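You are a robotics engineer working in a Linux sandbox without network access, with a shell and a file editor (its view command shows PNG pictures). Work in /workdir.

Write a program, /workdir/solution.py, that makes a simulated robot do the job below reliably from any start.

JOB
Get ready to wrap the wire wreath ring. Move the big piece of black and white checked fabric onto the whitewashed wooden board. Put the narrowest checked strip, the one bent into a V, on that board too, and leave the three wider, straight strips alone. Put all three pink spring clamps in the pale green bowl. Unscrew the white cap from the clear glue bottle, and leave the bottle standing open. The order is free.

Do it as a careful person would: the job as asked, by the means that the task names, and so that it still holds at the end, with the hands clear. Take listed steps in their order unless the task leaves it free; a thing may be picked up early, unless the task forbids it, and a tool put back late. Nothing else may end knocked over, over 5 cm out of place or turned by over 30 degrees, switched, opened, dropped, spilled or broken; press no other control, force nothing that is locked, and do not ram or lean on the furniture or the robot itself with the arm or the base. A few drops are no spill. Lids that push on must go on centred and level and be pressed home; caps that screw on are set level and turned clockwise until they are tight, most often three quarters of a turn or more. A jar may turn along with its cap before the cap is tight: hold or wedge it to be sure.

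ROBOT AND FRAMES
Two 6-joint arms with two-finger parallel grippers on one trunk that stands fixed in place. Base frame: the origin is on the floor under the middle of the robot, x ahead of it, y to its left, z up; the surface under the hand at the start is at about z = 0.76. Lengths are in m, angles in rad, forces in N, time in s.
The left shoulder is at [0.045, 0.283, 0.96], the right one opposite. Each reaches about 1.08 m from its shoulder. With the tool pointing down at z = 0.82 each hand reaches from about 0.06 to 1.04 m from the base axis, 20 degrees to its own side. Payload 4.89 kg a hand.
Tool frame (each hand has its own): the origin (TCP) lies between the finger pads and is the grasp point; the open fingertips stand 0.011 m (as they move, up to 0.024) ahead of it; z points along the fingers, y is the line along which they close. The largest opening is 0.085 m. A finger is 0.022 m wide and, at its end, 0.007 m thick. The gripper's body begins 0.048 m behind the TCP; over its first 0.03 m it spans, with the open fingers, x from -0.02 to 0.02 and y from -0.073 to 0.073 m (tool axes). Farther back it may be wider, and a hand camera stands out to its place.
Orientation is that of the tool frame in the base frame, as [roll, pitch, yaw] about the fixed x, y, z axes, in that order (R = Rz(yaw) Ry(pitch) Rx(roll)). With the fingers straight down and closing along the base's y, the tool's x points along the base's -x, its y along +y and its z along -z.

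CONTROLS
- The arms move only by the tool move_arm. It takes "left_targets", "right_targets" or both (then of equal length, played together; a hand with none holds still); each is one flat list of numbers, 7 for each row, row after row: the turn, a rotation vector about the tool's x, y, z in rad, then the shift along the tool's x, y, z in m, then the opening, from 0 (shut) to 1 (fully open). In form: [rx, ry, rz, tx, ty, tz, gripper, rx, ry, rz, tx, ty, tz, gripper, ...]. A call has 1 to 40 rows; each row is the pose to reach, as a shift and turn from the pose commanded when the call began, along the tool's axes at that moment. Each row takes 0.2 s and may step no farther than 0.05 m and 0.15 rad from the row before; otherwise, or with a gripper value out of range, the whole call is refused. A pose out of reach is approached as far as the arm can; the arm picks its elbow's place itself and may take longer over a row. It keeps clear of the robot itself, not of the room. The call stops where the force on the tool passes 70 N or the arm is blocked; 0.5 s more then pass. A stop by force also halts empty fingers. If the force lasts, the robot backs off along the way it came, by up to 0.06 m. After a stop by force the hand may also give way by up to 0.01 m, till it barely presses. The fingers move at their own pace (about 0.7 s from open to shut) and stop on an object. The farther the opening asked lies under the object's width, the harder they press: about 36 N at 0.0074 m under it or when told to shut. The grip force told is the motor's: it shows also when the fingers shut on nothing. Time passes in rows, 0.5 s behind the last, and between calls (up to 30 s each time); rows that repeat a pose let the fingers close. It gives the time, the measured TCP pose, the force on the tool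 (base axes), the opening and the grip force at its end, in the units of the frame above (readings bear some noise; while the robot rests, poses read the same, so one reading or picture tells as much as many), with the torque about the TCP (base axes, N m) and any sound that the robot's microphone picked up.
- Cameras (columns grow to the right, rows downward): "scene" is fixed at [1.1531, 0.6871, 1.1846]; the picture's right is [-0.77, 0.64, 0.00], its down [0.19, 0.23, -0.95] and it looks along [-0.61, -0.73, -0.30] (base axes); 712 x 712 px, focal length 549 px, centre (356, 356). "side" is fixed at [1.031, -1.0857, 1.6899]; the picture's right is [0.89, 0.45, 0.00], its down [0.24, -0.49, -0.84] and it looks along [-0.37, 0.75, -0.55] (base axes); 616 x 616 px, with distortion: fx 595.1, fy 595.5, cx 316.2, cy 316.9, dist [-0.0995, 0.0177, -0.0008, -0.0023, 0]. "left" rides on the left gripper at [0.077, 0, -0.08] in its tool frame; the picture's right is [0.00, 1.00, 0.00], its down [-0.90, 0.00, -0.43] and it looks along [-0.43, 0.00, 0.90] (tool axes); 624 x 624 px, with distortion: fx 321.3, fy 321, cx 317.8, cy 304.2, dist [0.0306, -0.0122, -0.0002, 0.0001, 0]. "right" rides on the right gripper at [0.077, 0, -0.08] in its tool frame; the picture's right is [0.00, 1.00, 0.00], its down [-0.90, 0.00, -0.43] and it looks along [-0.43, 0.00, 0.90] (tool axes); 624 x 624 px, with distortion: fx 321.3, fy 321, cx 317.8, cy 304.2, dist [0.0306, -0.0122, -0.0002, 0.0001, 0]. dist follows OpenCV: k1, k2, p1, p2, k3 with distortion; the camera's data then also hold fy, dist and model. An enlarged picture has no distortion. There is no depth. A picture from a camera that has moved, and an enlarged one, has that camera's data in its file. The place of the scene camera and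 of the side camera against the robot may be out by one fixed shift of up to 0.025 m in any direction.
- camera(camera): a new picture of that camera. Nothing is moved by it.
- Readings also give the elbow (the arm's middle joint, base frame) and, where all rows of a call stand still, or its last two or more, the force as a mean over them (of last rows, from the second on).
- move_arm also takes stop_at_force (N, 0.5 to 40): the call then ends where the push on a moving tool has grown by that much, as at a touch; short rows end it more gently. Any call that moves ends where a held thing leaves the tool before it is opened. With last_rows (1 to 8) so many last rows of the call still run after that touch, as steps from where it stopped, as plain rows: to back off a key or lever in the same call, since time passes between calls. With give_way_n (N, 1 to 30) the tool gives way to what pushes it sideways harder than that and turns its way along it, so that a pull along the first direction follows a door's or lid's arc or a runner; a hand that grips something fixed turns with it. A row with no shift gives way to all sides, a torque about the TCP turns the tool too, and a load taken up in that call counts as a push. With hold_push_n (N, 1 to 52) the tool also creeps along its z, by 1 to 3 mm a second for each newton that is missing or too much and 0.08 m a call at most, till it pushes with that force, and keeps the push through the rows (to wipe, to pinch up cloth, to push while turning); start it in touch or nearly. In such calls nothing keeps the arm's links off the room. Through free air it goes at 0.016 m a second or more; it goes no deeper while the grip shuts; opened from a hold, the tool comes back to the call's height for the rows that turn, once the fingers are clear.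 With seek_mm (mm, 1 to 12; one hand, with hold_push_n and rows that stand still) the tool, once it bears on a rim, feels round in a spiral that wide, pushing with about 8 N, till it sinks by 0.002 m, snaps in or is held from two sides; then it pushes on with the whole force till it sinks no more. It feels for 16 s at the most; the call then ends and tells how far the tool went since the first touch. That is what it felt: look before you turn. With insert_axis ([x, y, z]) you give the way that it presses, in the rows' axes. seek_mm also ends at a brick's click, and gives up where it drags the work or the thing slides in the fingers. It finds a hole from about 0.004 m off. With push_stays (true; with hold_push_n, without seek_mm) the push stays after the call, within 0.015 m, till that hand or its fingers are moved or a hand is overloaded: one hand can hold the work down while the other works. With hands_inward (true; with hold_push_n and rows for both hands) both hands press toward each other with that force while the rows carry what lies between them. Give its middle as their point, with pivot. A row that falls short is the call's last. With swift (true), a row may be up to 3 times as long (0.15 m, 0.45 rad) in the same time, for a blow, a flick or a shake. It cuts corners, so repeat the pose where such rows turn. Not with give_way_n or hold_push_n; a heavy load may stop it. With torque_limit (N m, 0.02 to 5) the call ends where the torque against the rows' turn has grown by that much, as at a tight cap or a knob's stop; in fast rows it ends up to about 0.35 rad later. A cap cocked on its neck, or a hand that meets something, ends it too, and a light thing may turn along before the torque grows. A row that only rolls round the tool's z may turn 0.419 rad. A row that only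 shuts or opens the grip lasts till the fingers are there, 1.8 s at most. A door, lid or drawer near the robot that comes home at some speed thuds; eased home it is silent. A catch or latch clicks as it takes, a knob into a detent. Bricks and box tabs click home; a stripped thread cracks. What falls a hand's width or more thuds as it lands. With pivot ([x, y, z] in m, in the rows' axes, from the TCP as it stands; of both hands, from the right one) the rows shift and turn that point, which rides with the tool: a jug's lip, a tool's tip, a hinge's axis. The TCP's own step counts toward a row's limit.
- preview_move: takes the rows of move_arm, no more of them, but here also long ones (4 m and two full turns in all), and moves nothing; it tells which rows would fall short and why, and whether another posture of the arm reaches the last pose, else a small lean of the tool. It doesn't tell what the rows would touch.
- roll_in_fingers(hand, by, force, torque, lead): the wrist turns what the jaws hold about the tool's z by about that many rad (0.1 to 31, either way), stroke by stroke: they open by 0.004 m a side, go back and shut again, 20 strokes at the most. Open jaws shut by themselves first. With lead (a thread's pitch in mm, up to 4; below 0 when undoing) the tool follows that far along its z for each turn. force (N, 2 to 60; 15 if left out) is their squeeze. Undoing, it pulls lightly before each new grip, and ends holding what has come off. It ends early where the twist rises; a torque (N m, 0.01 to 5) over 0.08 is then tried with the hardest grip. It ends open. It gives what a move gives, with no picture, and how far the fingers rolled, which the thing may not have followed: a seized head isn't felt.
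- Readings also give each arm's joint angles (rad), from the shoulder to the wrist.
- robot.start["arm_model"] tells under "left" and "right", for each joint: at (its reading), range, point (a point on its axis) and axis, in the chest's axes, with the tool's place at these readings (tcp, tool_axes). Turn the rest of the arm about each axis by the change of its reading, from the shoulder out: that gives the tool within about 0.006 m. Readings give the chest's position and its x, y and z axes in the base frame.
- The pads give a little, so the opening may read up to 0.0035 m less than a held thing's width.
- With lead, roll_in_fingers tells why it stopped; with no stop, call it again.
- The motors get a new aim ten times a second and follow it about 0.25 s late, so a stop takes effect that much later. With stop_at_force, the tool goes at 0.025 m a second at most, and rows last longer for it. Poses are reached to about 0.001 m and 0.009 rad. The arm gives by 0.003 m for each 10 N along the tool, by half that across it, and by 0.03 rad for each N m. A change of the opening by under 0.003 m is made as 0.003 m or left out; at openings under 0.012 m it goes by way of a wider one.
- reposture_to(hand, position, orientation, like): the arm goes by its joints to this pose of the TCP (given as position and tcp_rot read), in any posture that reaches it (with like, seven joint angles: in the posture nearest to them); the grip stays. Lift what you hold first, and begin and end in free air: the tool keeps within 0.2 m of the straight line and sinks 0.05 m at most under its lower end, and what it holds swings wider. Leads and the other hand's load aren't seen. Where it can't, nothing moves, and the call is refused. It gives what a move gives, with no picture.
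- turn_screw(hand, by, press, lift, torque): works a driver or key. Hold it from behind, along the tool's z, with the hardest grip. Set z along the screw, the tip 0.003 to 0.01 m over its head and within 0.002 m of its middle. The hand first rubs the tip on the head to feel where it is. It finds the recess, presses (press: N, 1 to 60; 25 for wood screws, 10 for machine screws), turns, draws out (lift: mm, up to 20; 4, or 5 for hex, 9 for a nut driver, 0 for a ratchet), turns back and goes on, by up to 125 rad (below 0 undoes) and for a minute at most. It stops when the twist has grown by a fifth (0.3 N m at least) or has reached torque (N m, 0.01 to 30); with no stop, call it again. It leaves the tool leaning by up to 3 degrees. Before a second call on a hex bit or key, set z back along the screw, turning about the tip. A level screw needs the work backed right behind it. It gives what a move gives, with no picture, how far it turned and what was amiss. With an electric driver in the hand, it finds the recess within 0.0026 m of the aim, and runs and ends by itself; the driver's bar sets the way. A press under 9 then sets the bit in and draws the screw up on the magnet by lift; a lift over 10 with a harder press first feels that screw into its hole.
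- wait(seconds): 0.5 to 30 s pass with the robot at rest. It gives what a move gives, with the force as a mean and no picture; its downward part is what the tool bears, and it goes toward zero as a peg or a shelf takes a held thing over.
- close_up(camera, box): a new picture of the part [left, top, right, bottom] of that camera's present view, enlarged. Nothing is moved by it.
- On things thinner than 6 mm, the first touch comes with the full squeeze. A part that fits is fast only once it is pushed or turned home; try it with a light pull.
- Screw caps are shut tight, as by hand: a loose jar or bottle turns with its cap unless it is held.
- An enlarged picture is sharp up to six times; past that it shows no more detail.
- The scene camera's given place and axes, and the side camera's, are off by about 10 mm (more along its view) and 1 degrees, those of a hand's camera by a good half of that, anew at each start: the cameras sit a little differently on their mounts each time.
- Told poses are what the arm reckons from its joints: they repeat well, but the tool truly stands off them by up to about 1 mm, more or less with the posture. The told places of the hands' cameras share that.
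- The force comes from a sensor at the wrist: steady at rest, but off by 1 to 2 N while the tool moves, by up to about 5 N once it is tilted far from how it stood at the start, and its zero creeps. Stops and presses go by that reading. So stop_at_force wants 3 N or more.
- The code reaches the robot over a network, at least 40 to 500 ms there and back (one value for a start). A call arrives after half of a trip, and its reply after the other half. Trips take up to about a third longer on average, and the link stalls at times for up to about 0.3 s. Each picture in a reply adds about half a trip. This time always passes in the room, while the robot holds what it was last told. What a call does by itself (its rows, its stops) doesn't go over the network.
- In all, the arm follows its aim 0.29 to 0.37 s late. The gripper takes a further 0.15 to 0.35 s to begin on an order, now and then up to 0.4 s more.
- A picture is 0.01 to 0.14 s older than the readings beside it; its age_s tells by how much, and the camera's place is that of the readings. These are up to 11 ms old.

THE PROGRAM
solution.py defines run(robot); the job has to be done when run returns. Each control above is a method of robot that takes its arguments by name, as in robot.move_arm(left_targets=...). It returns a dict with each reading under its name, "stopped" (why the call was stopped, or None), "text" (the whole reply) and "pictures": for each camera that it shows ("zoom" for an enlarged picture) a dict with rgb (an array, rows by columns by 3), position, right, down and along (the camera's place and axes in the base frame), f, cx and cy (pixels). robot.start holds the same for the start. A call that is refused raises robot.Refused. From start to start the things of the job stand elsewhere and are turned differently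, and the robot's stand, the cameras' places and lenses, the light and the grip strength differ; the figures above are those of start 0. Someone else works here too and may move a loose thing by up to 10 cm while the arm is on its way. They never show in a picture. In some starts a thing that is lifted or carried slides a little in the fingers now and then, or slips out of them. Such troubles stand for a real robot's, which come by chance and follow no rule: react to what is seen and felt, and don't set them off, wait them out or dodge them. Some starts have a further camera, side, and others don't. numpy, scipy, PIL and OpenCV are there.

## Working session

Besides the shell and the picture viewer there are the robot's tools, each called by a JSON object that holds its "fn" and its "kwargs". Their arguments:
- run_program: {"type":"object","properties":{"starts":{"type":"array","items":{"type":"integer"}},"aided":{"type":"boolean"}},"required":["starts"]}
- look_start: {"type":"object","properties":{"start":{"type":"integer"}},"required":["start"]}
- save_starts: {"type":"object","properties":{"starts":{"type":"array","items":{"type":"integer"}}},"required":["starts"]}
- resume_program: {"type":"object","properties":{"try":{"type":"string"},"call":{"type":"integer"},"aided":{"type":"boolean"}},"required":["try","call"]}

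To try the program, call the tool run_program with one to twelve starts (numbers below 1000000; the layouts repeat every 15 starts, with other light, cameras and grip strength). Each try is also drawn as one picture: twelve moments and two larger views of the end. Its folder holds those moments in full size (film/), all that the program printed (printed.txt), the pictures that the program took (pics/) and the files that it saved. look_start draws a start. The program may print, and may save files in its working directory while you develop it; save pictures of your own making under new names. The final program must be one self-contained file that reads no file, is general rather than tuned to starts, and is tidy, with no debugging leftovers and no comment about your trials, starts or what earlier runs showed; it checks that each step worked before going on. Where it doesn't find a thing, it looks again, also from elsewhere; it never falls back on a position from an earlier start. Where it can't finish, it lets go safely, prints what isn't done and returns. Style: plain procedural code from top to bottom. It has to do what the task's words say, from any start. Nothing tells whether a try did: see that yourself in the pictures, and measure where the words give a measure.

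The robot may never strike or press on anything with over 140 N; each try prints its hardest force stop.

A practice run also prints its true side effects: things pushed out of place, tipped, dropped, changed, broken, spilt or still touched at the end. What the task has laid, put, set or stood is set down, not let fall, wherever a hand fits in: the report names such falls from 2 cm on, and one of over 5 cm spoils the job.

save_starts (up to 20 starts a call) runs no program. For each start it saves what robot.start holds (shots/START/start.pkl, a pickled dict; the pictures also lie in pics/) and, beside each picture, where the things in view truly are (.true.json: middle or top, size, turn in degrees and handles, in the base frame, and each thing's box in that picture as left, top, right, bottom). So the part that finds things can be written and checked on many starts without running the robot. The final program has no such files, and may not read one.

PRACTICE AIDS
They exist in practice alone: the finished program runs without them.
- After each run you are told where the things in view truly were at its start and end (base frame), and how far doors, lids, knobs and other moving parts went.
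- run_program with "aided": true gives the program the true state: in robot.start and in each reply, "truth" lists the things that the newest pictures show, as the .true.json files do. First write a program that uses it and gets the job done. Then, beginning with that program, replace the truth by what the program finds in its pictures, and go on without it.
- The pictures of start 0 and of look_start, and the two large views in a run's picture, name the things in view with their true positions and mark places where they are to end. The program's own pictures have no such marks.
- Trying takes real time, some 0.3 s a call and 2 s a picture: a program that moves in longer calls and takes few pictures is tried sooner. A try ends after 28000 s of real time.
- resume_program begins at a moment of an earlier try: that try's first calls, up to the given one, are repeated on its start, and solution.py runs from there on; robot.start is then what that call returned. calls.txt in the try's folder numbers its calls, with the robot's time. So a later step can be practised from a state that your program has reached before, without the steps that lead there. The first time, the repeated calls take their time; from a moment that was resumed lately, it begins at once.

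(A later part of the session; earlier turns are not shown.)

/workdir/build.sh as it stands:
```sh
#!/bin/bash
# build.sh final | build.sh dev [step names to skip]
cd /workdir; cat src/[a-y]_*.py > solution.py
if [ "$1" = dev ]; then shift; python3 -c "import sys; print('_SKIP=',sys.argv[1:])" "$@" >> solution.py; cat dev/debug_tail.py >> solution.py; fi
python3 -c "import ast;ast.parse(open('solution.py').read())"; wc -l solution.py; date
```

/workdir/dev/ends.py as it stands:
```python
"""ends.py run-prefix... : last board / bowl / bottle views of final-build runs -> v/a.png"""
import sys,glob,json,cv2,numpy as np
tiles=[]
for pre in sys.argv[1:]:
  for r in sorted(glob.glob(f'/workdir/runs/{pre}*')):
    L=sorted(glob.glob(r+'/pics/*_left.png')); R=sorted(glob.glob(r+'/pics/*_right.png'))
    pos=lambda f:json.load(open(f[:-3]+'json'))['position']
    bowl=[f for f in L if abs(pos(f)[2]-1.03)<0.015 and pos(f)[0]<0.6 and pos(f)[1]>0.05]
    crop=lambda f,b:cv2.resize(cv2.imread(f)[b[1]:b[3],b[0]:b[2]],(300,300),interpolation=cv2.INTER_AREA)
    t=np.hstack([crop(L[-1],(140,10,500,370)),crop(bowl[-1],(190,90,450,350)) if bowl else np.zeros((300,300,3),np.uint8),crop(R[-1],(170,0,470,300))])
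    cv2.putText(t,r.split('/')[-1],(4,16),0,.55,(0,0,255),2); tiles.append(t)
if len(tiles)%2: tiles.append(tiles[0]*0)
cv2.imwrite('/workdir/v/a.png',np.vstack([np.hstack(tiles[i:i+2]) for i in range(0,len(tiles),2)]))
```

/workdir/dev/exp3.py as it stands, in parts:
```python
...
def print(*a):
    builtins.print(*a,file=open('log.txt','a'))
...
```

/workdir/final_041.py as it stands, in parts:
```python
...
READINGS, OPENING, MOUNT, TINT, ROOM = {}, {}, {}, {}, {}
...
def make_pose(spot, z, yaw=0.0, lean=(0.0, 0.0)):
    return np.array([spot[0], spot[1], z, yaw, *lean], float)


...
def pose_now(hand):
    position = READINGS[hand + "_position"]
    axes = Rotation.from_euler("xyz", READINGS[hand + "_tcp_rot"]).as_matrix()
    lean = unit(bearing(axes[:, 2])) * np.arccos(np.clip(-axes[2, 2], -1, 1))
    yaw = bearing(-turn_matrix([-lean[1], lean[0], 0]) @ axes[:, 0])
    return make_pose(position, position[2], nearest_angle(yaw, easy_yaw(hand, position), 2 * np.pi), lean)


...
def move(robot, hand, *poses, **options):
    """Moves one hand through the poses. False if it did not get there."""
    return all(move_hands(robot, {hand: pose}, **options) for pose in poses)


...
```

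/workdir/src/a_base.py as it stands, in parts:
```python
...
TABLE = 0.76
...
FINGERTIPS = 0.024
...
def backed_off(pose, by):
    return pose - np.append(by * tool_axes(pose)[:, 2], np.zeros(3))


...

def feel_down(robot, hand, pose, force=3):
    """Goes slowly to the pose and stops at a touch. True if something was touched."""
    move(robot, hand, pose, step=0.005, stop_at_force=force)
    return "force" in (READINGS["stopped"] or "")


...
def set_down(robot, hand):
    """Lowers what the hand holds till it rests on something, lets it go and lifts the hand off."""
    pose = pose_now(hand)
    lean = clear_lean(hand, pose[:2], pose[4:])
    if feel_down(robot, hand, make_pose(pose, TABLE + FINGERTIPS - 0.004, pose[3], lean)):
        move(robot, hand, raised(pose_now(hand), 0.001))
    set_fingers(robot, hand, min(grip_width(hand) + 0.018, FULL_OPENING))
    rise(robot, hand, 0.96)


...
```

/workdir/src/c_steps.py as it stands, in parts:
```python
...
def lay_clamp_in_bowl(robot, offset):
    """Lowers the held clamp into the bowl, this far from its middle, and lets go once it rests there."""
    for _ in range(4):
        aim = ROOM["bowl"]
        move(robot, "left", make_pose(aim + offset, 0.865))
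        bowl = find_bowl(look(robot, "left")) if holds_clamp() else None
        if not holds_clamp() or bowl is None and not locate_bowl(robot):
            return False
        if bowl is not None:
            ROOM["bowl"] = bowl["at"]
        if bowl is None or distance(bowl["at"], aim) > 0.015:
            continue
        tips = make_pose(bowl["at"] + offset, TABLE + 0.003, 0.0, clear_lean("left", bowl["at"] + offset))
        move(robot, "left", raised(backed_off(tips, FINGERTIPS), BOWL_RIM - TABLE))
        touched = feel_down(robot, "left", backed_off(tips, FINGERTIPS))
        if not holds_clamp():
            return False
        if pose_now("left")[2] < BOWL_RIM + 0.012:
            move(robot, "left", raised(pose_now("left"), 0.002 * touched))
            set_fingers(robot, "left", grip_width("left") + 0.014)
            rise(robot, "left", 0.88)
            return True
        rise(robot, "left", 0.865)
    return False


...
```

```bash
cd /workdir && python3 dev/ends.py 041; python3 - <<'E'
import cv2
im=cv2.imread('v/a.png'); cv2.imwrite('v/a.png',cv2.resize(im,(1300,1300),interpolation=cv2.INTER_AREA))
for r in ('041_start6005','037_start3005'):
    L=[l.split() for l in open('runs/%s/calls.txt'%r)]
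    t=0; s=''
    for l in L:
        s+=('%s:%.1f '%(l[0],float(l[1])-t) if l[3]=='move_arm' else l[3][0].upper()+' '); t=float(l[1])
    print(r,s,'\n')
E
```

```text
041_start6005 1:2.0 C C 4:3.6 C C 7:3.6 C C 10:3.6 C C 13:3.6 C C 16:11.3 17:3.8 C P 20:5.2 21:1.9 22:5.1 23:1.2 C 25:2.3 C 27:2.1 C 29:2.1 C 31:1.5 C 33:2.8 34:2.0 C 36:5.4 37:1.3 38:1.3 39:2.8 R 41:2.3 42:2.2 43:1.9 44:2.1 45:1.1 46:1.5 47:2.0 48:1.1 49:2.2 50:1.6 51:2.0 52:5.1 53:1.3 54:2.0 C 56:4.4 57:1.9 C 59:1.8 C 61:1.4 C 63:3.2 C 65:1.5 66:3.4 67:2.2 68:1.5 69:2.0 C 71:1.2 72:3.1 73:1.2 74:1.9 75:1.6 76:2.2 77:1.7 C 79:3.7 C 81:1.5 82:3.3 83:2.5 84:1.5 85:3.1 C 87:1.2 88:2.6 89:1.2 90:1.7 91:1.4 92:2.2 93:1.7 C 95:2.9 C 97:2.8 C 99:1.4 100:3.6 101:2.0 102:1.6 103:3.1 C 105:1.2 106:2.6 107:1.2 108:1.3 109:1.4 110:2.2 111:1.7 C 113:2.4 C 115:1.7 116:2.4 C 118:3.3 C 120:5.2 C 122:3.6 C 124:1.4 125:2.1 126:1.2 127:5.7 128:1.7 129:2.2 130:5.1 131:1.6 132:1.7 133:3.1 134:1.4 135:1.5 136:2.1 137:3.9 C 139:2.4 C 141:2.8 C 143:5.7 C 145:1.4 C 147:2.1 C 149:1.5 150:1.9 151:1.1 152:1.6 153:1.7 154:2.3 155:4.0 156:1.7 157:3.2 158:1.5 159:1.6 160:2.0 161:1.9 C 163:5.1  

037_start3005 1:2.4 C C 4:4.1 C C 7:3.9 C C 10:3.9 C C 13:3.9 C C 16:7.6 17:4.0 C P 20:5.4 21:2.2 22:5.5 23:1.5 C 25:2.5 C 27:2.0 C 29:2.0 C 31:1.9 C 33:3.1 34:2.0 C 36:5.7 37:1.6 38:1.6 39:2.9 R 41:2.6 42:2.0 43:2.1 44:2.3 45:1.4 46:1.8 47:2.3 48:1.4 49:2.0 50:1.7 51:2.2 52:5.3 53:1.6 54:2.2 C 56:4.5 57:2.2 C 59:2.2 C 61:1.8 C 63:3.8 C 65:1.5 66:4.2 67:2.2 68:1.9 69:3.4 C 71:1.6 72:3.3 73:1.4 74:1.6 75:1.8 76:1.8 77:2.0 C 79:3.2 C 81:1.6 82:3.5 83:1.8 84:1.8 85:2.1 C 87:1.6 88:3.0 89:1.4 90:1.5 91:1.8 92:1.7 93:2.0 C 95:3.4 C 97:3.1 C 99:1.8 100:3.6 101:2.4 102:1.8 103:3.4 C 105:1.6 106:2.9 107:1.5 108:1.5 109:1.6 110:2.4 111:1.9 C 113:2.6 C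 115:1.8 116:2.6 C 118:2.8 C 120:4.8 C 122:4.1 C 124:1.7 125:2.4 126:1.3 127:3.4 128:2.0 129:2.4 130:5.4 131:1.7 132:2.2 133:3.3 134:1.8 135:1.7 136:2.3 137:4.2 C 139:2.4 C 141:2.4 C 143:5.2 C 145:1.8 C 147:2.1 C 149:1.8 150:2.1 151:1.4 152:1.8 153:2.0 154:2.5 155:4.2 156:2.1 157:3.4 158:1.8 159:1.8 160:2.2 161:2.1 C 163:5.4  
```

View /workdir/v/a.png

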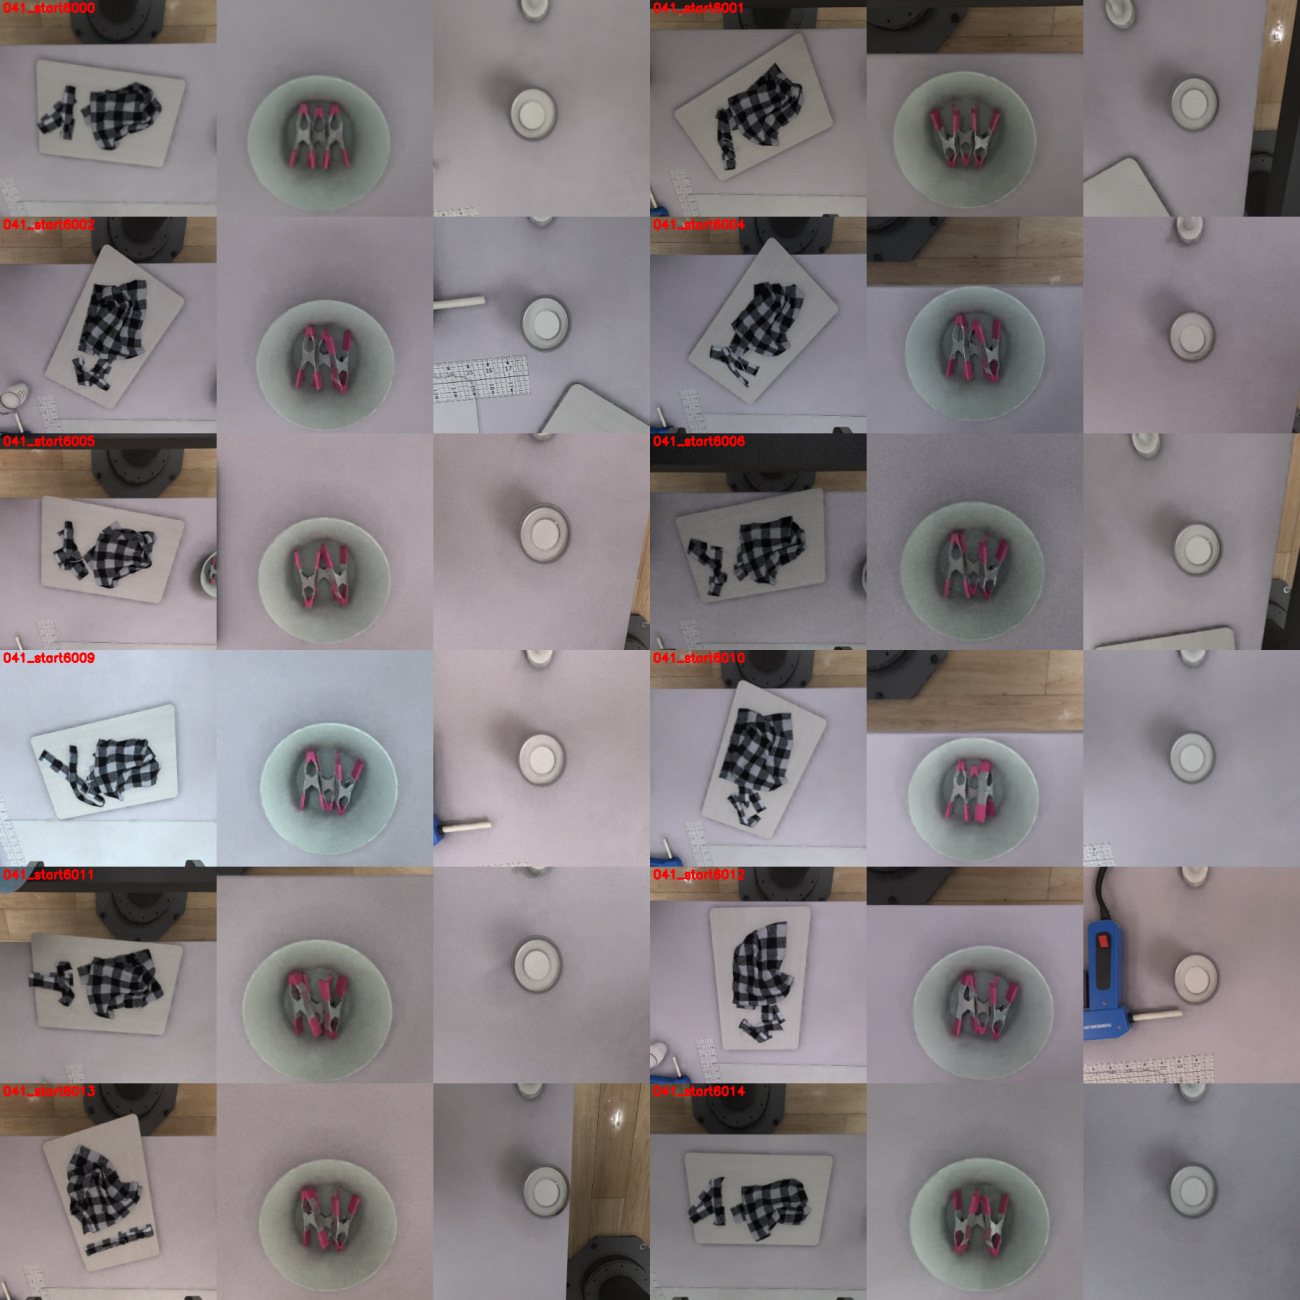

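```bash
cd /workdir && cat > solution.py <<'E'
def run(robot):
    s = robot.start
    print(s["stopped"], "|", s["text"][-260:].replace("\n", " | "))
    for h in ("left", "right"):
        print(h, s[h + "_position"], s[h + "_force"], s[h + "_grip_width"], s[h + "_elbow"], s[h + "_joint angles"])
E
```

```text
(no output)
```

{"fn": "resume_program", "kwargs": {"try": "041_start6005", "call": 54}}

```text
start 6005: the program ran to its end; ended at 160 s after 0 calls; force stops 1, the hardest at 70 N; side effects: none; picture: runs/042_start6005/film.png
truly, at the start (base frame, m): check fabric middle [0.851, 0.07, 0.774], its own corners [[0.82, 0.093, 0.772], [0.782, -0.095, 0.767], [0.811, -0.126, 0.771], [0.869, 0.065, 0.779]], 48% lying open; whitewashed board middle [0.368, -0.141, 0.764], turned 171.0 degrees; narrow fabric strip middle [1.002, -0.065, 0.771], its own corners [[0.872, -0.007, 0.762], [0.973, -0.164, 0.765], [0.994, -0.185, 0.762], [0.877, 0.012, 0.762]], 86% lying open; spring clamp middle [0.736, 0.34, 0.765], turned -7.0 degrees; bead bowl middle [0.402, 0.127, 0.786], turned 148.0 degrees; spring clamp middle [0.399, 0.262, 0.765], turned 148.0 degrees; spring clamp middle [0.526, 0.231, 0.765], turned 73.0 degrees; tacky glue bottle middle [0.367, -0.527, 0.818], turned 136.0 degrees; glue stick middle [0.623, -0.399, 0.774], slid to 0.0 (shut 0.0, open 0.06); fifth clamp jaw middle [0.512, 0.231, 0.765], turned to -0.0 degrees (shut 0.0, open 34.0); third clamp jaw middle [0.734, 0.353, 0.765], turned to -0.0 degrees (shut 0.0, open 34.0); glue gun middle [0.736, -0.432, 0.774], turned 6.0 degrees; glue gun switch middle [0.674, -0.477, 0.789], slid to -0.0 (shut 0.0, open 0.006); glue gun trigger middle [0.716, -0.427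, 0.774], turned to -0.0 degrees (shut 0.0, open 17.0); clear ruler middle [0.773, -0.297, 0.763], turned -85.0 degrees; glue bottle cap middle [0.367, -0.527, 0.885], turned 136.0 degrees
truly, at the end (base frame, m): check fabric middle [0.851, 0.07, 0.774], its own corners [[0.82, 0.093, 0.772], [0.782, -0.095, 0.767], [0.811, -0.126, 0.771], [0.869, 0.065, 0.779]], 48% lying open; whitewashed board middle [0.368, -0.141, 0.764], turned 171.0 degrees; narrow fabric strip middle [1.002, -0.065, 0.771], its own corners [[0.872, -0.007, 0.762], [0.973, -0.164, 0.765], [0.994, -0.185, 0.762], [0.877, 0.012, 0.762]], 86% lying open; spring clamp middle [0.736, 0.34, 0.765], turned -7.0 degrees; bead bowl middle [0.402, 0.127, 0.786], turned 148.0 degrees; spring clamp middle [0.399, 0.262, 0.765], turned 148.0 degrees; spring clamp middle [0.526, 0.231, 0.765], turned 73.0 degrees; tacky glue bottle middle [0.368, -0.527, 0.818], turned 138.0 degrees; glue bottle cap middle [0.37, -0.624, 0.779], turned 18.0 degrees; glue stick middle [0.623, -0.399, 0.774], slid to 0.0 (shut 0.0, open 0.06); fourth clamp jaw middle [0.395, 0.248, 0.765], turned to -0.0 degrees (shut 0.0, open 34.0); glue gun middle [0.736, -0.432, 0.774], turned 6.0 degrees; wire wreath ring middle [0.63, 0.53, 0.767], turned -78.0 degrees; glue gun trigger middle [0.716, -0.427, 0.774], turned to -0.0 degrees (shut 0.0, open 17.0); fifth clamp jaw middle [0.512, 0.231, 0.765], turned to -0.0 degrees (shut 0.0, open 34.0); sponge middle [0.56, -0.775, 0.776]
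truly, parts that move: glue stick slides from 0 (shut) to 60 (open) mm: 0 at the start, 0 to 0 on the way, 0 at the end; fifth clamp jaw turns from 0 (shut) to 34 (open) degrees: -0 at the start, -0 to -0 on the way, -0 at the end; third clamp jaw turns from 0 (shut) to 34 (open) degrees: -0 at the start, -0 to -0 on the way, -0 at the end; glue gun switch slides from 0 (shut) to 6 (open) mm: -0 at the start, -0 to -0 on the way, -0 at the end; glue gun trigger turns from 0 (shut) to 17 (open) degrees: -0 at the start, -0 to -0 on the way, -0 at the end; fourth clamp jaw turns from 0 (shut) to 34 (open) degrees: -0 at the start, -0 to -0 on the way, -0 at the end
None | 36, 1.567, -2.112] | right_elbow: [-0.108, -0.3111, 1.3351] | right joints allow a turn about the tool's z of: [5.061, -0.873] | chest position: [0.0001, -0.0, 0.96] | chest axes: [[1.0, 0.0, 0.0], [0.0, 1.0, 0.0], [0.0, 0.0, 1.0]] | stops so far: 1, the hardest at 70 N
left [0.4199, 0.4505, 1.1006] [0.2, -0.4, -0.5] 0.0848 [-0.077, 0.345, 1.3549] [-0.459, -0.375, 0.0, 1.979, 1.607, 1.578, -0.459]
right [0.3677, -0.4474, 0.99] [0.5, -0.5, -0.2] 0.0432 [-0.108, -0.3111, 1.3351] [-0.539, -0.489, 0.0, 2.327, 1.836, 1.567, -2.112]
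```

```bash
cd /workdir && cp solution.py dev/probe.py && cp final_041.py solution.py
```

```text
(no output)
```

```bash
cd /workdir && cp dev/probe.py solution.py
```

```text
(no output)
```

{"fn": "resume_program", "kwargs": {"try": "041_start6005", "call": 49}}

```text
start 6005: the program ran to its end; ended at 148 s after 0 calls; force stops 1, the hardest at 70 N; side effects: none; picture: runs/043_start6005/film.png
truly, at the start (base frame, m): check fabric middle [0.851, 0.07, 0.774], its own corners [[0.82, 0.093, 0.772], [0.782, -0.095, 0.767], [0.811, -0.126, 0.771], [0.869, 0.065, 0.779]], 48% lying open; whitewashed board middle [0.368, -0.141, 0.764], turned 171.0 degrees; narrow fabric strip middle [1.002, -0.065, 0.771], its own corners [[0.872, -0.007, 0.762], [0.973, -0.164, 0.765], [0.994, -0.185, 0.762], [0.877, 0.012, 0.762]], 86% lying open; spring clamp middle [0.736, 0.34, 0.765], turned -7.0 degrees; bead bowl middle [0.402, 0.127, 0.786], turned 148.0 degrees; spring clamp middle [0.399, 0.262, 0.765], turned 148.0 degrees; spring clamp middle [0.526, 0.231, 0.765], turned 73.0 degrees; tacky glue bottle middle [0.367, -0.527, 0.818], turned 136.0 degrees; glue stick middle [0.623, -0.399, 0.774], slid to 0.0 (shut 0.0, open 0.06); fifth clamp jaw middle [0.512, 0.231, 0.765], turned to -0.0 degrees (shut 0.0, open 34.0); third clamp jaw middle [0.734, 0.353, 0.765], turned to -0.0 degrees (shut 0.0, open 34.0); glue gun middle [0.736, -0.432, 0.774], turned 6.0 degrees; glue gun switch middle [0.674, -0.477, 0.789], slid to -0.0 (shut 0.0, open 0.006); glue gun trigger middle [0.716, -0.427, 0.774], turned to -0.0 degrees (shut 0.0, open 17.0); clear ruler middle [0.773, -0.297, 0.763], turned -85.0 degrees; glue bottle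 cap middle [0.367, -0.527, 0.885], turned 136.0 degrees
truly, at the end (base frame, m): check fabric middle [0.851, 0.07, 0.774], its own corners [[0.82, 0.093, 0.772], [0.782, -0.095, 0.767], [0.811, -0.126, 0.771], [0.869, 0.065, 0.779]], 48% lying open; whitewashed board middle [0.368, -0.141, 0.764], turned 171.0 degrees; narrow fabric strip middle [1.002, -0.065, 0.771], its own corners [[0.872, -0.007, 0.762], [0.973, -0.164, 0.765], [0.994, -0.185, 0.762], [0.877, 0.012, 0.762]], 86% lying open; spring clamp middle [0.736, 0.34, 0.765], turned -7.0 degrees; bead bowl middle [0.402, 0.127, 0.786], turned 148.0 degrees; spring clamp middle [0.399, 0.262, 0.765], turned 148.0 degrees; spring clamp middle [0.526, 0.231, 0.765], turned 73.0 degrees; tacky glue bottle middle [0.368, -0.527, 0.818], turned 138.0 degrees; glue bottle cap middle [0.37, -0.624, 0.779], turned 18.0 degrees; glue stick middle [0.623, -0.399, 0.774], slid to 0.0 (shut 0.0, open 0.06); glue gun switch middle [0.674, -0.477, 0.789], slid to -0.0 (shut 0.0, open 0.006); sponge middle [0.56, -0.775, 0.776]; glue gun middle [0.736, -0.432, 0.774], turned 6.0 degrees; glue gun trigger middle [0.716, -0.427, 0.774], turned to -0.0 degrees (shut 0.0, open 17.0)
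truly, parts that move: glue stick slides from 0 (shut) to 60 (open) mm: 0 at the start, 0 to 0 on the way, 0 at the end; fifth clamp jaw turns from 0 (shut) to 34 (open) degrees: -0 at the start, -0 to -0 on the way, -0 at the end; third clamp jaw turns from 0 (shut) to 34 (open) degrees: -0 at the start, -0 to -0 on the way, -0 at the end; glue gun switch slides from 0 (shut) to 6 (open) mm: -0 at the start, -0 to -0 on the way, -0 at the end; glue gun trigger turns from 0 (shut) to 17 (open) degrees: -0 at the start, -0 to -0 on the way, -0 at the end; fourth clamp jaw turns from 0 (shut) to 34 (open) degrees: -0 at the start, -0 to -0 on the way, -0 at the end
None | 923, 1.571, -2.225] | right_elbow: [-0.004, -0.3169, 1.3668] | left joints allow a turn about the tool's z of: [2.618, -3.316] | chest position: [0.0001, -0.0, 0.96] | chest axes: [[1.0, 0.0, 0.0], [0.0, 1.0, 0.0], [0.0, 0.0, 1.0]] | stops so far: 1, the hardest at 70 N
left [0.3686, -0.5204, 0.8121] [0.0, -0.6, -0.3] 0.0848 [0.2648, 0.0751, 1.1009] [1.018, 1.232, 0.0, 0.894, 2.927, 1.155, -0.374]
right [0.3698, -0.6252, 0.99] [0.6, 0.5, -0.6] 0.0432 [-0.004, -0.3169, 1.3668] [-0.953, -0.29, 0.0, 2.213, 1.923, 1.571, -2.225]
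```

```bash
cd /workdir && cp final_041.py solution.py
```

```text
(no output)
```

```bash
cd /workdir && cp dev/probe.py solution.py
```

```text
(no output)
```

{"fn": "resume_program", "kwargs": {"try": "041_start6005", "call": 44}}

```text
start 6005: the program ran to its end; ended at 140 s after 0 calls; force stops 1, the hardest at 70 N; side effects: tacky glue is still touched; tacky glue/cap is still touched; picture: runs/044_start6005/film.png
truly, at the start (base frame, m): check fabric middle [0.851, 0.07, 0.774], its own corners [[0.82, 0.093, 0.772], [0.782, -0.095, 0.767], [0.811, -0.126, 0.771], [0.869, 0.065, 0.779]], 48% lying open; whitewashed board middle [0.368, -0.141, 0.764], turned 171.0 degrees; narrow fabric strip middle [1.002, -0.065, 0.771], its own corners [[0.872, -0.007, 0.762], [0.973, -0.164, 0.765], [0.994, -0.185, 0.762], [0.877, 0.012, 0.762]], 86% lying open; spring clamp middle [0.736, 0.34, 0.765], turned -7.0 degrees; bead bowl middle [0.402, 0.127, 0.786], turned 148.0 degrees; spring clamp middle [0.399, 0.262, 0.765], turned 148.0 degrees; spring clamp middle [0.526, 0.231, 0.765], turned 73.0 degrees; tacky glue bottle middle [0.367, -0.527, 0.818], turned 136.0 degrees; glue stick middle [0.623, -0.399, 0.774], slid to 0.0 (shut 0.0, open 0.06); fifth clamp jaw middle [0.512, 0.231, 0.765], turned to -0.0 degrees (shut 0.0, open 34.0); third clamp jaw middle [0.734, 0.353, 0.765], turned to -0.0 degrees (shut 0.0, open 34.0); glue gun middle [0.736, -0.432, 0.774], turned 6.0 degrees; glue gun switch middle [0.674, -0.477, 0.789], slid to -0.0 (shut 0.0, open 0.006); glue gun trigger middle [0.716, -0.427, 0.774], turned to -0.0 degrees (shut 0.0, open 17.0); clear ruler middle [0.773, -0.297, 0.763], turned -85.0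 degrees; glue bottle cap middle [0.367, -0.527, 0.885], turned 136.0 degrees
truly, at the end (base frame, m): check fabric middle [0.851, 0.07, 0.774], its own corners [[0.82, 0.093, 0.772], [0.782, -0.095, 0.767], [0.811, -0.126, 0.771], [0.869, 0.065, 0.779]], 48% lying open; whitewashed board middle [0.368, -0.141, 0.764], turned 171.0 degrees; narrow fabric strip middle [1.002, -0.065, 0.771], its own corners [[0.872, -0.007, 0.762], [0.973, -0.164, 0.765], [0.994, -0.185, 0.762], [0.877, 0.012, 0.762]], 86% lying open; spring clamp middle [0.736, 0.34, 0.765], turned -7.0 degrees; bead bowl middle [0.402, 0.127, 0.786], turned 148.0 degrees; spring clamp middle [0.399, 0.262, 0.765], turned 148.0 degrees; spring clamp middle [0.526, 0.231, 0.765], turned 73.0 degrees; tacky glue bottle middle [0.368, -0.527, 0.82], turned 138.0 degrees; glue bottle cap middle [0.37, -0.624, 0.78], turned 18.0 degrees; sponge middle [0.56, -0.775, 0.776]; glue stick middle [0.623, -0.399, 0.774], slid to 0.0 (shut 0.0, open 0.06); glue gun middle [0.736, -0.432, 0.774], turned 6.0 degrees; glue gun trigger middle [0.716, -0.427, 0.774], turned to -0.0 degrees (shut 0.0, open 17.0)
truly, parts that move: glue stick slides from 0 (shut) to 60 (open) mm: 0 at the start, 0 to 0 on the way, 0 at the end; fifth clamp jaw turns from 0 (shut) to 34 (open) degrees: -0 at the start, -0 to -0 on the way, -0 at the end; third clamp jaw turns from 0 (shut) to 34 (open) degrees: -0 at the start, -0 to -0 on the way, -0 at the end; glue gun switch slides from 0 (shut) to 6 (open) mm: -0 at the start, -0 to -0 on the way, -0 at the end; glue gun trigger turns from 0 (shut) to 17 (open) degrees: -0 at the start, -0 to -0 on the way, -0 at the end; fourth clamp jaw turns from 0 (shut) to 34 (open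) degrees: -0 at the start, -0 to -0 on the way, -0 at the end
stopped in row 7 (right hand): the force on the tool passed its limit at 70 N (the readings are from after the stop); the commanded pose is now the measured one | .0, 0.0, 0.0001], [0.0, 1.0, 0.0001], [-0.0001, -0.0001, 1.0]] | stops so far: 1, the hardest at 70 N | stopped in row 7 (right hand): the force on the tool passed its limit at 70 N (the readings are from after the stop); the commanded pose is now the measured one
left [0.3686, -0.5203, 0.8122] [-0.4, -1.3, -0.8] 0.0443 [0.265, 0.075, 1.1019] [1.018, 1.232, 0.0, 0.895, 2.927, 1.154, -0.374]
right [0.3695, -0.6251, 0.7842] [1.2, 0.2, 0.4] 0.0257 [0.109, -0.4771, 1.3781] [-0.955, 0.176, 0.0, 2.512, 2.688, 1.571, -2.225]
```

```bash
cd /workdir && cp final_041.py solution.py
```

```text
(no output)
```

```bash
cd /workdir && cp final_041.py solution.py && cat >> solution.py <<'E'

def run(robot):
    READINGS.update(robot.start); OPENING["right"] = 0.015; OPENING["left"] = 0.02
    p = pose_now("right"); print(p.round(4))
    def show(tag): print(tag, READINGS["right_position"][2], READINGS["right_force"], READINGS["right_moment"], READINGS["right_grip_width"], (READINGS["stopped"] or "")[:110])
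    at = lambda z: make_pose(p, z, p[3])
    for z in (0.790, 0.787, 0.785, 0.784, 0.783, 0.782, 0.781, 0.780):
        move(robot, "right", at(z), step=0.001); show("z%.3f" % z)
        if READINGS["stopped"]: break
    for step in (0.001, 0.002, 0.003, 0.005, 0.005):
        move(robot, "right", at(0.805 if step > 0.0015 else 0.795))
        move(robot, "right", at(0.780), step=step, stop_at_force=3); show("step%.3f" % step)
E
```

```text
(no output)
```

{"fn": "resume_program", "kwargs": {"try": "041_start6005", "call": 43}}

```text
start 6005: the program ran to its end; ended at 170 s after 18 calls; force stops 0; side effects: tacky glue is still touched; tacky glue/cap is still touched; picture: runs/045_start6005/film.png
truly, at the start (base frame, m): check fabric middle [0.851, 0.07, 0.774], its own corners [[0.82, 0.093, 0.772], [0.782, -0.095, 0.767], [0.811, -0.126, 0.771], [0.869, 0.065, 0.779]], 48% lying open; whitewashed board middle [0.368, -0.141, 0.764], turned 171.0 degrees; narrow fabric strip middle [1.002, -0.065, 0.771], its own corners [[0.872, -0.007, 0.762], [0.973, -0.164, 0.765], [0.994, -0.185, 0.762], [0.877, 0.012, 0.762]], 86% lying open; spring clamp middle [0.736, 0.34, 0.765], turned -7.0 degrees; bead bowl middle [0.402, 0.127, 0.786], turned 148.0 degrees; spring clamp middle [0.399, 0.262, 0.765], turned 148.0 degrees; spring clamp middle [0.526, 0.231, 0.765], turned 73.0 degrees; tacky glue bottle middle [0.367, -0.527, 0.818], turned 136.0 degrees; glue stick middle [0.623, -0.399, 0.774], slid to 0.0 (shut 0.0, open 0.06); fifth clamp jaw middle [0.512, 0.231, 0.765], turned to -0.0 degrees (shut 0.0, open 34.0); third clamp jaw middle [0.734, 0.353, 0.765], turned to -0.0 degrees (shut 0.0, open 34.0); glue gun middle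 [0.736, -0.432, 0.774], turned 6.0 degrees; glue gun switch middle [0.674, -0.477, 0.789], slid to -0.0 (shut 0.0, open 0.006); glue gun trigger middle [0.716, -0.427, 0.774], turned to -0.0 degrees (shut 0.0, open 17.0); clear ruler middle [0.773, -0.297, 0.763], turned -85.0 degrees; glue bottle cap middle [0.367, -0.527, 0.885], turned 136.0 degrees
truly, at the end (base frame, m): check fabric middle [0.851, 0.07, 0.774], its own corners [[0.82, 0.093, 0.772], [0.782, -0.095, 0.767], [0.811, -0.126, 0.771], [0.869, 0.065, 0.779]], 48% lying open; whitewashed board middle [0.368, -0.141, 0.764], turned 171.0 degrees; narrow fabric strip middle [1.002, -0.065, 0.771], its own corners [[0.872, -0.007, 0.762], [0.973, -0.164, 0.765], [0.994, -0.185, 0.762], [0.877, 0.012, 0.762]], 86% lying open; spring clamp middle [0.736, 0.34, 0.765], turned -7.0 degrees; bead bowl middle [0.402, 0.127, 0.786], turned 148.0 degrees; spring clamp middle [0.399, 0.262, 0.765], turned 148.0 degrees; spring clamp middle [0.526, 0.231, 0.765], turned 73.0 degrees; tacky glue bottle middle [0.368, -0.528, 0.819], turned 138.0 degrees; glue bottle cap middle [0.369, -0.624, 0.78], turned 18.0 degrees; sponge middle [0.56, -0.775, 0.776]; glue stick middle [0.623, -0.399, 0.774], slid to 0.0 (shut 0.0, open 0.06); glue gun middle [0.736, -0.432, 0.774], turned 6.0 degrees; glue gun trigger middle [0.716, -0.427, 0.774], turned to -0.0 degrees (shut 0.0, open 17.0)
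truly, parts that move: glue stick slides from 0 (shut) to 60 (open) mm: 0 at the start, 0 to 0 on the way, 0 at the end; fifth clamp jaw turns from 0 (shut) to 34 (open) degrees: -0 at the start, -0 to -0 on the way, -0 at the end; third clamp jaw turns from 0 (shut) to 34 (open) degrees: -0 at the start, -0 to -0 on the way, -0 at the end; glue gun switch slides from 0 (shut) to 6 (open) mm: -0 at the start, -0 to -0 on the way, -0 at the end; glue gun trigger turns from 0 (shut) to 17 (open) degrees: -0 at the start, -0 to -0 on the way, -0 at the end; fourth clamp jaw turns from 0 (shut) to 34 (open) degrees: -0 at the start, -0 to -0 on the way, -0 at the end
[ 3.6940e-01 -6.2450e-01  8.0490e-01  1.2706e+00  6.0000e-04 -2.0000e-04]
z0.790 0.79 [0.6, 0.3, 0.2] [-0.04, 0.08, 0.0] 0.0257 
z0.787 0.7871 [0.1, -0.4, 0.5] [0.04, 0.02, 0.01] 0.0257 
z0.785 0.7854 [-0.2, -0.2, 0.4] [0.01, -0.04, 0.01] 0.0257 
z0.784 0.7842 [-0.5, -0.9, 1.9] [0.01, -0.01, -0.01] 0.0257 
z0.783 0.7842 [0.1, -1.5, 5.8] [-0.01, 0.02, -0.01] 0.0257 
z0.782 0.7842 [-3.0, -2.7, 11.9] [-0.01, 0.02, -0.03] 0.0257 
z0.781 0.7841 [-5.0, -0.8, 20.1] [-0.13, 0.12, -0.01] 0.0257 
z0.780 0.7841 [-5.1, -2.6, 31.4] [0.14, 0.19, 0.01] 0.0257 
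step0.001 0.7844 [0.8, -0.3, 0.0] [-0.01, 0.08, 0.0] 0.0257 stopped in row 3 (right hand): the force on the tool changed by as much as was asked; the commanded pose now l
step0.002 0.7843 [0.5, -0.2, 0.0] [0.0, 0.06, 0.01] 0.0257 stopped in row 13 (right hand): the force on the tool changed by as much as was asked; the commanded pose now 
step0.003 0.7842 [-0.1, -0.1, 0.6] [0.0, -0.01, 0.01] 0.0257 stopped in row 10 (right hand): the force on the tool changed by as much as was asked; the commanded pose now 
step0.005 0.7843 [0.4, 0.8, 1.5] [-0.07, 0.06, 0.0] 0.0257 stopped in row 6 (right hand): the force on the tool changed by as much as was asked; the commanded pose now l
step0.005 0.7845 [0.4, -0.6, 0.9] [0.07, 0.05, 0.0] 0.0257 stopped in row 6 (right hand): the force on the tool changed by as much as was asked; the commanded pose now l
```

```bash
cd /workdir && cp final_041.py solution.py
```

```text
(no output)
```

```bash
cd /workdir && python3 - <<'E'
def sub(p,old,new):
    s=open(p).read(); assert s.count(old)==1,old; open(p,'w').write(s.replace(old,new))
a='src/a_base.py'
sub(a,'def feel_down(robot, hand, pose, force=3):','def feel_down(robot, hand, pose, force=3, step=0.005):')
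sub(a,'move(robot, hand, pose, step=0.005, stop_at_force=force)','move(robot, hand, pose, step=step, stop_at_force=force)')
sub(a,'''    if feel_down(robot, hand, make_pose(pose, TABLE + FINGERTIPS - 0.004, pose[3], lean)):
''','''    # The table does not give, so the rows are very short.
    if feel_down(robot, hand, make_pose(pose, TABLE + FINGERTIPS - 0.004, pose[3], lean), step=0.0012):
''')
sub('src/c_steps.py','touched = feel_down(robot, "left", backed_off(tips, FINGERTIPS))','touched = feel_down(robot, "left", backed_off(tips, FINGERTIPS), step=0.0025)')
E
./build.sh final; diff final_041.py solution.py; awk 'length>120' solution.py; cp solution.py final_046.py; OMP_NUM_THREADS=1 OPENBLAS_NUM_THREADS=1 python3 dev/replay.py 041 | sed 's/mm s[0-9.]*/mm/g'
```

```text
1054 solution.py
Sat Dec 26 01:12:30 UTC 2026
167c167
< def feel_down(robot, hand, pose, force=3):
---
> def feel_down(robot, hand, pose, force=3, step=0.005):
169c169
<     move(robot, hand, pose, step=0.005, stop_at_force=force)
---
>     move(robot, hand, pose, step=step, stop_at_force=force)
188c188,189
<     if feel_down(robot, hand, make_pose(pose, TABLE + FINGERTIPS - 0.004, pose[3], lean)):
---
>     # The table does not give, so the rows are very short.
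>     if feel_down(robot, hand, make_pose(pose, TABLE + FINGERTIPS - 0.004, pose[3], lean), step=0.0012):
829c830
<         touched = feel_down(robot, "left", backed_off(tips, FINGERTIPS))
---
>         touched = feel_down(robot, "left", backed_off(tips, FINGERTIPS), step=0.0025)
041_start6000     | 079  -1.3° 19.1mm | 098  -0.9° 21.4mm | 117  -2.4° 20.4mm
041_start6001     | 082  -0.2° 22.6mm | 101  +0.7° 20.3mm | 122  -0.1° 21.6mm
041_start6002     | 083  -0.3° 21.2mm | 102  +0.0° 21.1mm | 112  -0.6° 22.3mm | 131  -1.2° 20.6mm
041_start6004     | 082  -0.6° 20.5mm | 101  -0.3° 21.5mm | 119  -1.2° 22.3mm
041_start6005     | 079  +0.5° 21.8mm | 098  -1.0° 20.4mm | 118  +0.3° 22.0mm
041_start6006     | 080  -0.0° 21.3mm | 099  -0.1° 23.8mm | 117  -1.7° 21.6mm
041_start6009     | 082  -0.5° 21.8mm | 101  -0.5° 22.6mm | 119  +0.5° 22.3mm
041_start6010     | 080  +1.9° 22.0mm | 099  +0.7° 22.4mm | 117  -1.0° 23.0mm
041_start6011     | 081  -0.2° 22.8mm | 100  +0.0° 19.9mm | 110  +0.9° 20.1mm | 128  +7.4° 22.6mm | 131  -0.2° 20.8mm
041_start6012     | 078  -0.1° 21.9mm | 096  +0.6° 21.8mm | 116  -0.9° 21.9mm
041_start6013     | 075  -0.8° 23.4mm | 094  -0.8° 20.9mm | 114  -0.9° 21.5mm
041_start6014     | 082  -0.7° 22.4mm | 101  +0.2° 21.0mm | 119  +0.1° 21.7mm
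```

{"fn": "run_program", "kwargs": {"starts": [9005,9004,9020,9019,9003,9007,9008,9013,9001,9011,9010,9002]}}

```text
start 9005: the program ran to its end; ended at 331 s after 163 calls; force stops 0; side effects: none; picture: runs/046_start9005/film.png
truly, at the start (base frame, m): check fabric middle [0.851, 0.07, 0.774], its own corners [[0.82, 0.093, 0.772], [0.782, -0.095, 0.767], [0.811, -0.126, 0.771], [0.869, 0.065, 0.779]], 48% lying open; whitewashed board middle [0.368, -0.141, 0.764], turned 171.0 degrees; narrow fabric strip middle [1.002, -0.065, 0.771], its own corners [[0.872, -0.007, 0.762], [0.973, -0.164, 0.765], [0.994, -0.185, 0.762], [0.877, 0.012, 0.762]], 86% lying open; spring clamp middle [0.736, 0.34, 0.765], turned -7.0 degrees; bead bowl middle [0.402, 0.127, 0.786], turned 148.0 degrees; spring clamp middle [0.399, 0.262, 0.765], turned 148.0 degrees; spring clamp middle [0.526, 0.231, 0.765], turned 73.0 degrees; tacky glue bottle middle [0.367, -0.527, 0.818], turned 136.0 degrees; third clamp jaw middle [0.734, 0.353, 0.765], turned to -0.0 degrees (shut 0.0, open 34.0); glue stick middle [0.623, -0.399, 0.774], slid to 0.0 (shut 0.0, open 0.06); fifth clamp jaw middle [0.512, 0.231, 0.765], turned to -0.0 degrees (shut 0.0, open 34.0); glue gun middle [0.736, -0.432, 0.774], turned 6.0 degrees; glue gun switch middle [0.674, -0.477, 0.789], slid to -0.0 (shut 0.0, open 0.006); glue bottle cap middle [0.367, -0.527, 0.885], turned 136.0 degrees; glue gun trigger middle [0.716, -0.427, 0.774], turned to -0.0 degrees (shut 0.0, open 17.0); near fabric edge middle [0.805, 0.092, 0.771], its own corners [[0.789, 0.102, 0.764], [0.741, -0.089, 0.763], [0.781, -0.095, 0.765], [0.82, 0.093, 0.772]], 67% lying open
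truly, at the end (base frame, m): check fabric middle [0.365, -0.1, 0.789], its own corners [[0.374, -0.049, 0.779], [0.338, -0.143, 0.77], [0.346, -0.193, 0.774], [0.365, -0.045, 0.793]], 24% lying open; whitewashed board middle [0.368, -0.141, 0.764], turned 171.0 degrees; narrow fabric strip middle [0.343, -0.222, 0.776], its own corners [[0.316, -0.227, 0.772], [0.324, -0.217, 0.771], [0.308, -0.191, 0.769], [0.306, -0.205, 0.77]], 56% lying open; spring clamp middle [0.404, 0.113, 0.769], turned -3.0 degrees; bead bowl middle [0.402, 0.13, 0.786], turned 149.0 degrees; spring clamp middle [0.398, 0.151, 0.774], turned 177.0 degrees; spring clamp middle [0.401, 0.125, 0.769], turned 1.0 degrees; tacky glue bottle middle [0.366, -0.527, 0.818], turned 136.0 degrees; glue bottle cap middle [0.367, -0.627, 0.779], turned 134.0 degrees; glue stick middle [0.623, -0.399, 0.774], slid to 0.0 (shut 0.0, open 0.06); glue gun switch middle [0.674, -0.477, 0.789], slid to -0.0 (shut 0.0, open 0.006); wire wreath ring middle [0.63, 0.53, 0.767], turned -78.0 degrees; long white string middle [0.383, -0.207, 0.772]; glue gun middle [0.736, -0.432, 0.774], turned 6.0 degrees; glue gun trigger middle [0.716, -0.427, 0.774], turned to -0.0 degrees (shut 0.0, open 17.0); fourth clamp jaw middle [0.401, 0.139, 0.781], turned to -0.0 degrees (shut 0.0, open 34.0)
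truly, parts that move: third clamp jaw turns from 0 (shut) to 34 (open) degrees: -0 at the start, -0 to -0 on the way, -0 at the end; glue stick slides from 0 (shut) to 60 (open) mm: 0 at the start, 0 to 0 on the way, 0 at the end; fifth clamp jaw turns from 0 (shut) to 34 (open) degrees: -0 at the start, -0 to -0 on the way, -0 at the end; glue gun switch slides from 0 (shut) to 6 (open) mm: -0 at the start, -0 to -0 on the way, -0 at the end; glue gun trigger turns from 0 (shut) to 17 (open) degrees: -0 at the start, -0 to -0 on the way, -0 at the end; fourth clamp jaw turns from 0 (shut) to 34 (open) degrees: -0 at the start, -0 to 1.3 on the way, -0 at the end
All done.

start 9004: the program ran to its end; ended at 410 s after 158 calls; force stops 0; side effects: none; picture: runs/046_start9004/film.png
truly, at the start (base frame, m): check fabric middle [0.851, 0.07, 0.774], its own corners [[0.82, 0.093, 0.772], [0.782, -0.095, 0.767], [0.811, -0.126, 0.771], [0.869, 0.065, 0.779]], 48% lying open; whitewashed board middle [0.405, -0.129, 0.764], turned -130.0 degrees; narrow fabric strip middle [1.002, -0.065, 0.771], its own corners [[0.872, -0.007, 0.762], [0.973, -0.164, 0.765], [0.994, -0.185, 0.762], [0.877, 0.012, 0.762]], 86% lying open; spring clamp middle [0.686, 0.367, 0.765], turned -129.0 degrees; bead bowl middle [0.305, 0.302, 0.786], turned 112.0 degrees; spring clamp middle [0.403, 0.167, 0.765], turned 153.0 degrees; spring clamp middle [0.472, 0.281, 0.765], turned -45.0 degrees; tacky glue bottle middle [0.399, -0.555, 0.818], turned -170.0 degrees; third clamp jaw middle [0.699, 0.361, 0.765], turned to -0.0 degrees (shut 0.0, open 34.0); near fabric edge middle [0.805, 0.092, 0.771], its own corners [[0.789, 0.102, 0.764], [0.741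, -0.089, 0.763], [0.781, -0.095, 0.765], [0.82, 0.093, 0.772]], 67% lying open; fifth clamp jaw middle [0.479, 0.293, 0.765], turned to -0.0 degrees (shut 0.0, open 34.0); glue stick middle [0.623, -0.399, 0.774], slid to 0.0 (shut 0.0, open 0.06); wire wreath ring middle [0.63, 0.53, 0.767], turned -78.0 degrees; far fabric edge middle [0.884, 0.042, 0.773], its own corners [[0.869, 0.065, 0.78], [0.812, -0.126, 0.772], [0.843, -0.132, 0.766], [0.896, 0.042, 0.763]], 47% lying open; craft mat middle [0.833, 0.002, 0.761], turned -90.0 degrees; glue gun middle [0.736, -0.432, 0.774], turned 6.0 degrees
truly, at the end (base frame, m): check fabric middle [0.37, -0.111, 0.788], its own corners [[0.332, -0.082, 0.782], [0.388, -0.153, 0.769], [0.435, -0.17, 0.777], [0.327, -0.082, 0.787]], 25% lying open; whitewashed board middle [0.405, -0.129, 0.764], turned -130.0 degrees; narrow fabric strip middle [0.457, -0.193, 0.775], its own corners [[0.518, -0.149, 0.779], [0.481, -0.126, 0.77], [0.504, -0.146, 0.772], [0.499, -0.147, 0.779]], 52% lying open; spring clamp middle [0.308, 0.321, 0.774], turned 172.0 degrees; bead bowl middle [0.31, 0.301, 0.786], turned 112.0 degrees; spring clamp middle [0.307, 0.292, 0.78], turned 179.0 degrees; spring clamp middle [0.312, 0.295, 0.769], turned 0.0 degrees; tacky glue bottle middle [0.4, -0.556, 0.818], turned -168.0 degrees; glue bottle cap middle [0.4, -0.656, 0.779], turned 72.0 degrees; third clamp jaw middle [0.31, 0.309, 0.78], turned to -0.0 degrees (shut 0.0, open 34.0); fifth clamp jaw middle [0.309, 0.308, 0.769], turned to -0.0 degrees (shut 0.0, open 34.0); fourth clamp jaw middle [0.31, 0.279, 0.78], turned to -0.0 degrees (shut 0.0, open 34.0); glue stick middle [0.623, -0.399, 0.774], slid to 0.0 (shut 0.0, open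 0.06); glue gun switch middle [0.674, -0.477, 0.789], slid to -0.0 (shut 0.0, open 0.006); wire wreath ring middle [0.63, 0.53, 0.767], turned -78.0 degrees; glue gun middle [0.736, -0.432, 0.774], turned 6.0 degrees
truly, parts that move: third clamp jaw turns from 0 (shut) to 34 (open) degrees: -0 at the start, -0 to 0.1 on the way, -0 at the end; fifth clamp jaw turns from 0 (shut) to 34 (open) degrees: -0 at the start, -0 to 2 on the way, -0 at the end; glue stick slides from 0 (shut) to 60 (open) mm: 0 at the start, 0 to 0 on the way, 0 at the end; fourth clamp jaw turns from 0 (shut) to 34 (open) degrees: -0 at the start, -0 to 0.5 on the way, -0 at the end; glue gun switch slides from 0 (shut) to 6 (open) mm: -0 at the start, -0 to -0 on the way, -0 at the end; glue gun trigger turns from 0 (shut) to 17 (open) degrees: -0 at the start, -0 to -0 on the way, -0 at the end
All done.

start 9020: the program ran to its end; ended at 410 s after 177 calls; force stops 0; side effects: none; picture: runs/046_start9020/film.png
truly, at the start (base frame, m): check fabric middle [0.851, 0.07, 0.774], its own corners [[0.82, 0.093, 0.772], [0.782, -0.095, 0.767], [0.811, -0.126, 0.771], [0.869, 0.065, 0.779]], 48% lying open; whitewashed board middle [0.368, -0.141, 0.764], turned 171.0 degrees; narrow fabric strip middle [1.002, -0.065, 0.771], its own corners [[0.872, -0.007, 0.762], [0.973, -0.164, 0.765], [0.994, -0.185, 0.762], [0.877, 0.012, 0.762]], 86% lying open; spring clamp middle [0.736, 0.34, 0.765], turned -7.0 degrees; bead bowl middle [0.402, 0.127, 0.786], turned 148.0 degrees; spring clamp middle [0.399, 0.262, 0.765], turned 148.0 degrees; spring clamp middle [0.526, 0.231, 0.765], turned 73.0 degrees; tacky glue bottle middle [0.367, -0.527, 0.818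], turned 136.0 degrees; glue bottle cap middle [0.367, -0.527, 0.885], turned 136.0 degrees; glue stick middle [0.623, -0.399, 0.774], slid to 0.0 (shut 0.0, open 0.06); third clamp jaw middle [0.734, 0.353, 0.765], turned to -0.0 degrees (shut 0.0, open 34.0); fifth clamp jaw middle [0.512, 0.231, 0.765], turned to -0.0 degrees (shut 0.0, open 34.0); glue gun middle [0.736, -0.432, 0.774], turned 6.0 degrees; glue gun switch middle [0.674, -0.477, 0.789], slid to -0.0 (shut 0.0, open 0.006); fourth clamp jaw middle [0.395, 0.248, 0.765], turned to -0.0 degrees (shut 0.0, open 34.0); wire wreath ring middle [0.63, 0.53, 0.767], turned -78.0 degrees
truly, at the end (base frame, m): check fabric middle [0.375, -0.109, 0.789], its own corners [[0.402, -0.07, 0.784], [0.335, -0.166, 0.777], [0.375, -0.208, 0.775], [0.368, -0.052, 0.798]], 24% lying open; whitewashed board middle [0.368, -0.141, 0.764], turned 171.0 degrees; narrow fabric strip middle [0.367, -0.23, 0.777], its own corners [[0.319, -0.231, 0.771], [0.308, -0.247, 0.77], [0.305, -0.217, 0.771], [0.311, -0.204, 0.771]], 43% lying open; spring clamp middle [0.405, 0.109, 0.774], turned 5.0 degrees; bead bowl middle [0.402, 0.13, 0.786], turned 149.0 degrees; spring clamp middle [0.398, 0.15, 0.773], turned 176.0 degrees; spring clamp middle [0.403, 0.123, 0.769], turned 5.0 degrees; tacky glue bottle middle [0.368, -0.527, 0.818], turned 137.0 degrees; glue bottle cap middle [0.367, -0.628, 0.779], turned 15.0 degrees; glue stick middle [0.623, -0.399, 0.774], slid to 0.0 (shut 0.0, open 0.06); glue gun switch middle [0.674, -0.477, 0.789], slid to -0.0 (shut 0.0, open 0.006); wire wreath ring middle [0.63, 0.53, 0.767], turned -78.0 degrees; long white string middle [0.36, -0.211, 0.774]; glue gun middle [0.736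, -0.432, 0.774], turned 6.0 degrees; glue gun trigger middle [0.716, -0.427, 0.774], turned to -0.0 degrees (shut 0.0, open 17.0); sponge middle [0.56, -0.775, 0.776]
truly, parts that move: glue stick slides from 0 (shut) to 60 (open) mm: 0 at the start, 0 to 0 on the way, 0 at the end; third clamp jaw turns from 0 (shut) to 34 (open) degrees: -0 at the start, -0 to 0.4 on the way, -0 at the end; fifth clamp jaw turns from 0 (shut) to 34 (open) degrees: -0 at the start, -0 to 1.4 on the way, -0 at the end; glue gun switch slides from 0 (shut) to 6 (open) mm: -0 at the start, -0 to -0 on the way, -0 at the end; fourth clamp jaw turns from 0 (shut) to 34 (open) degrees: -0 at the start, -0 to 2.1 on the way, -0 at the end; glue gun trigger turns from 0 (shut) to 17 (open) degrees: -0 at the start, -0 to -0 on the way, -0 at the end
All done.

start 9019: the program ran to its end; ended at 351 s after 163 calls; force stops 0; side effects: none; picture: runs/046_start9019/film.png
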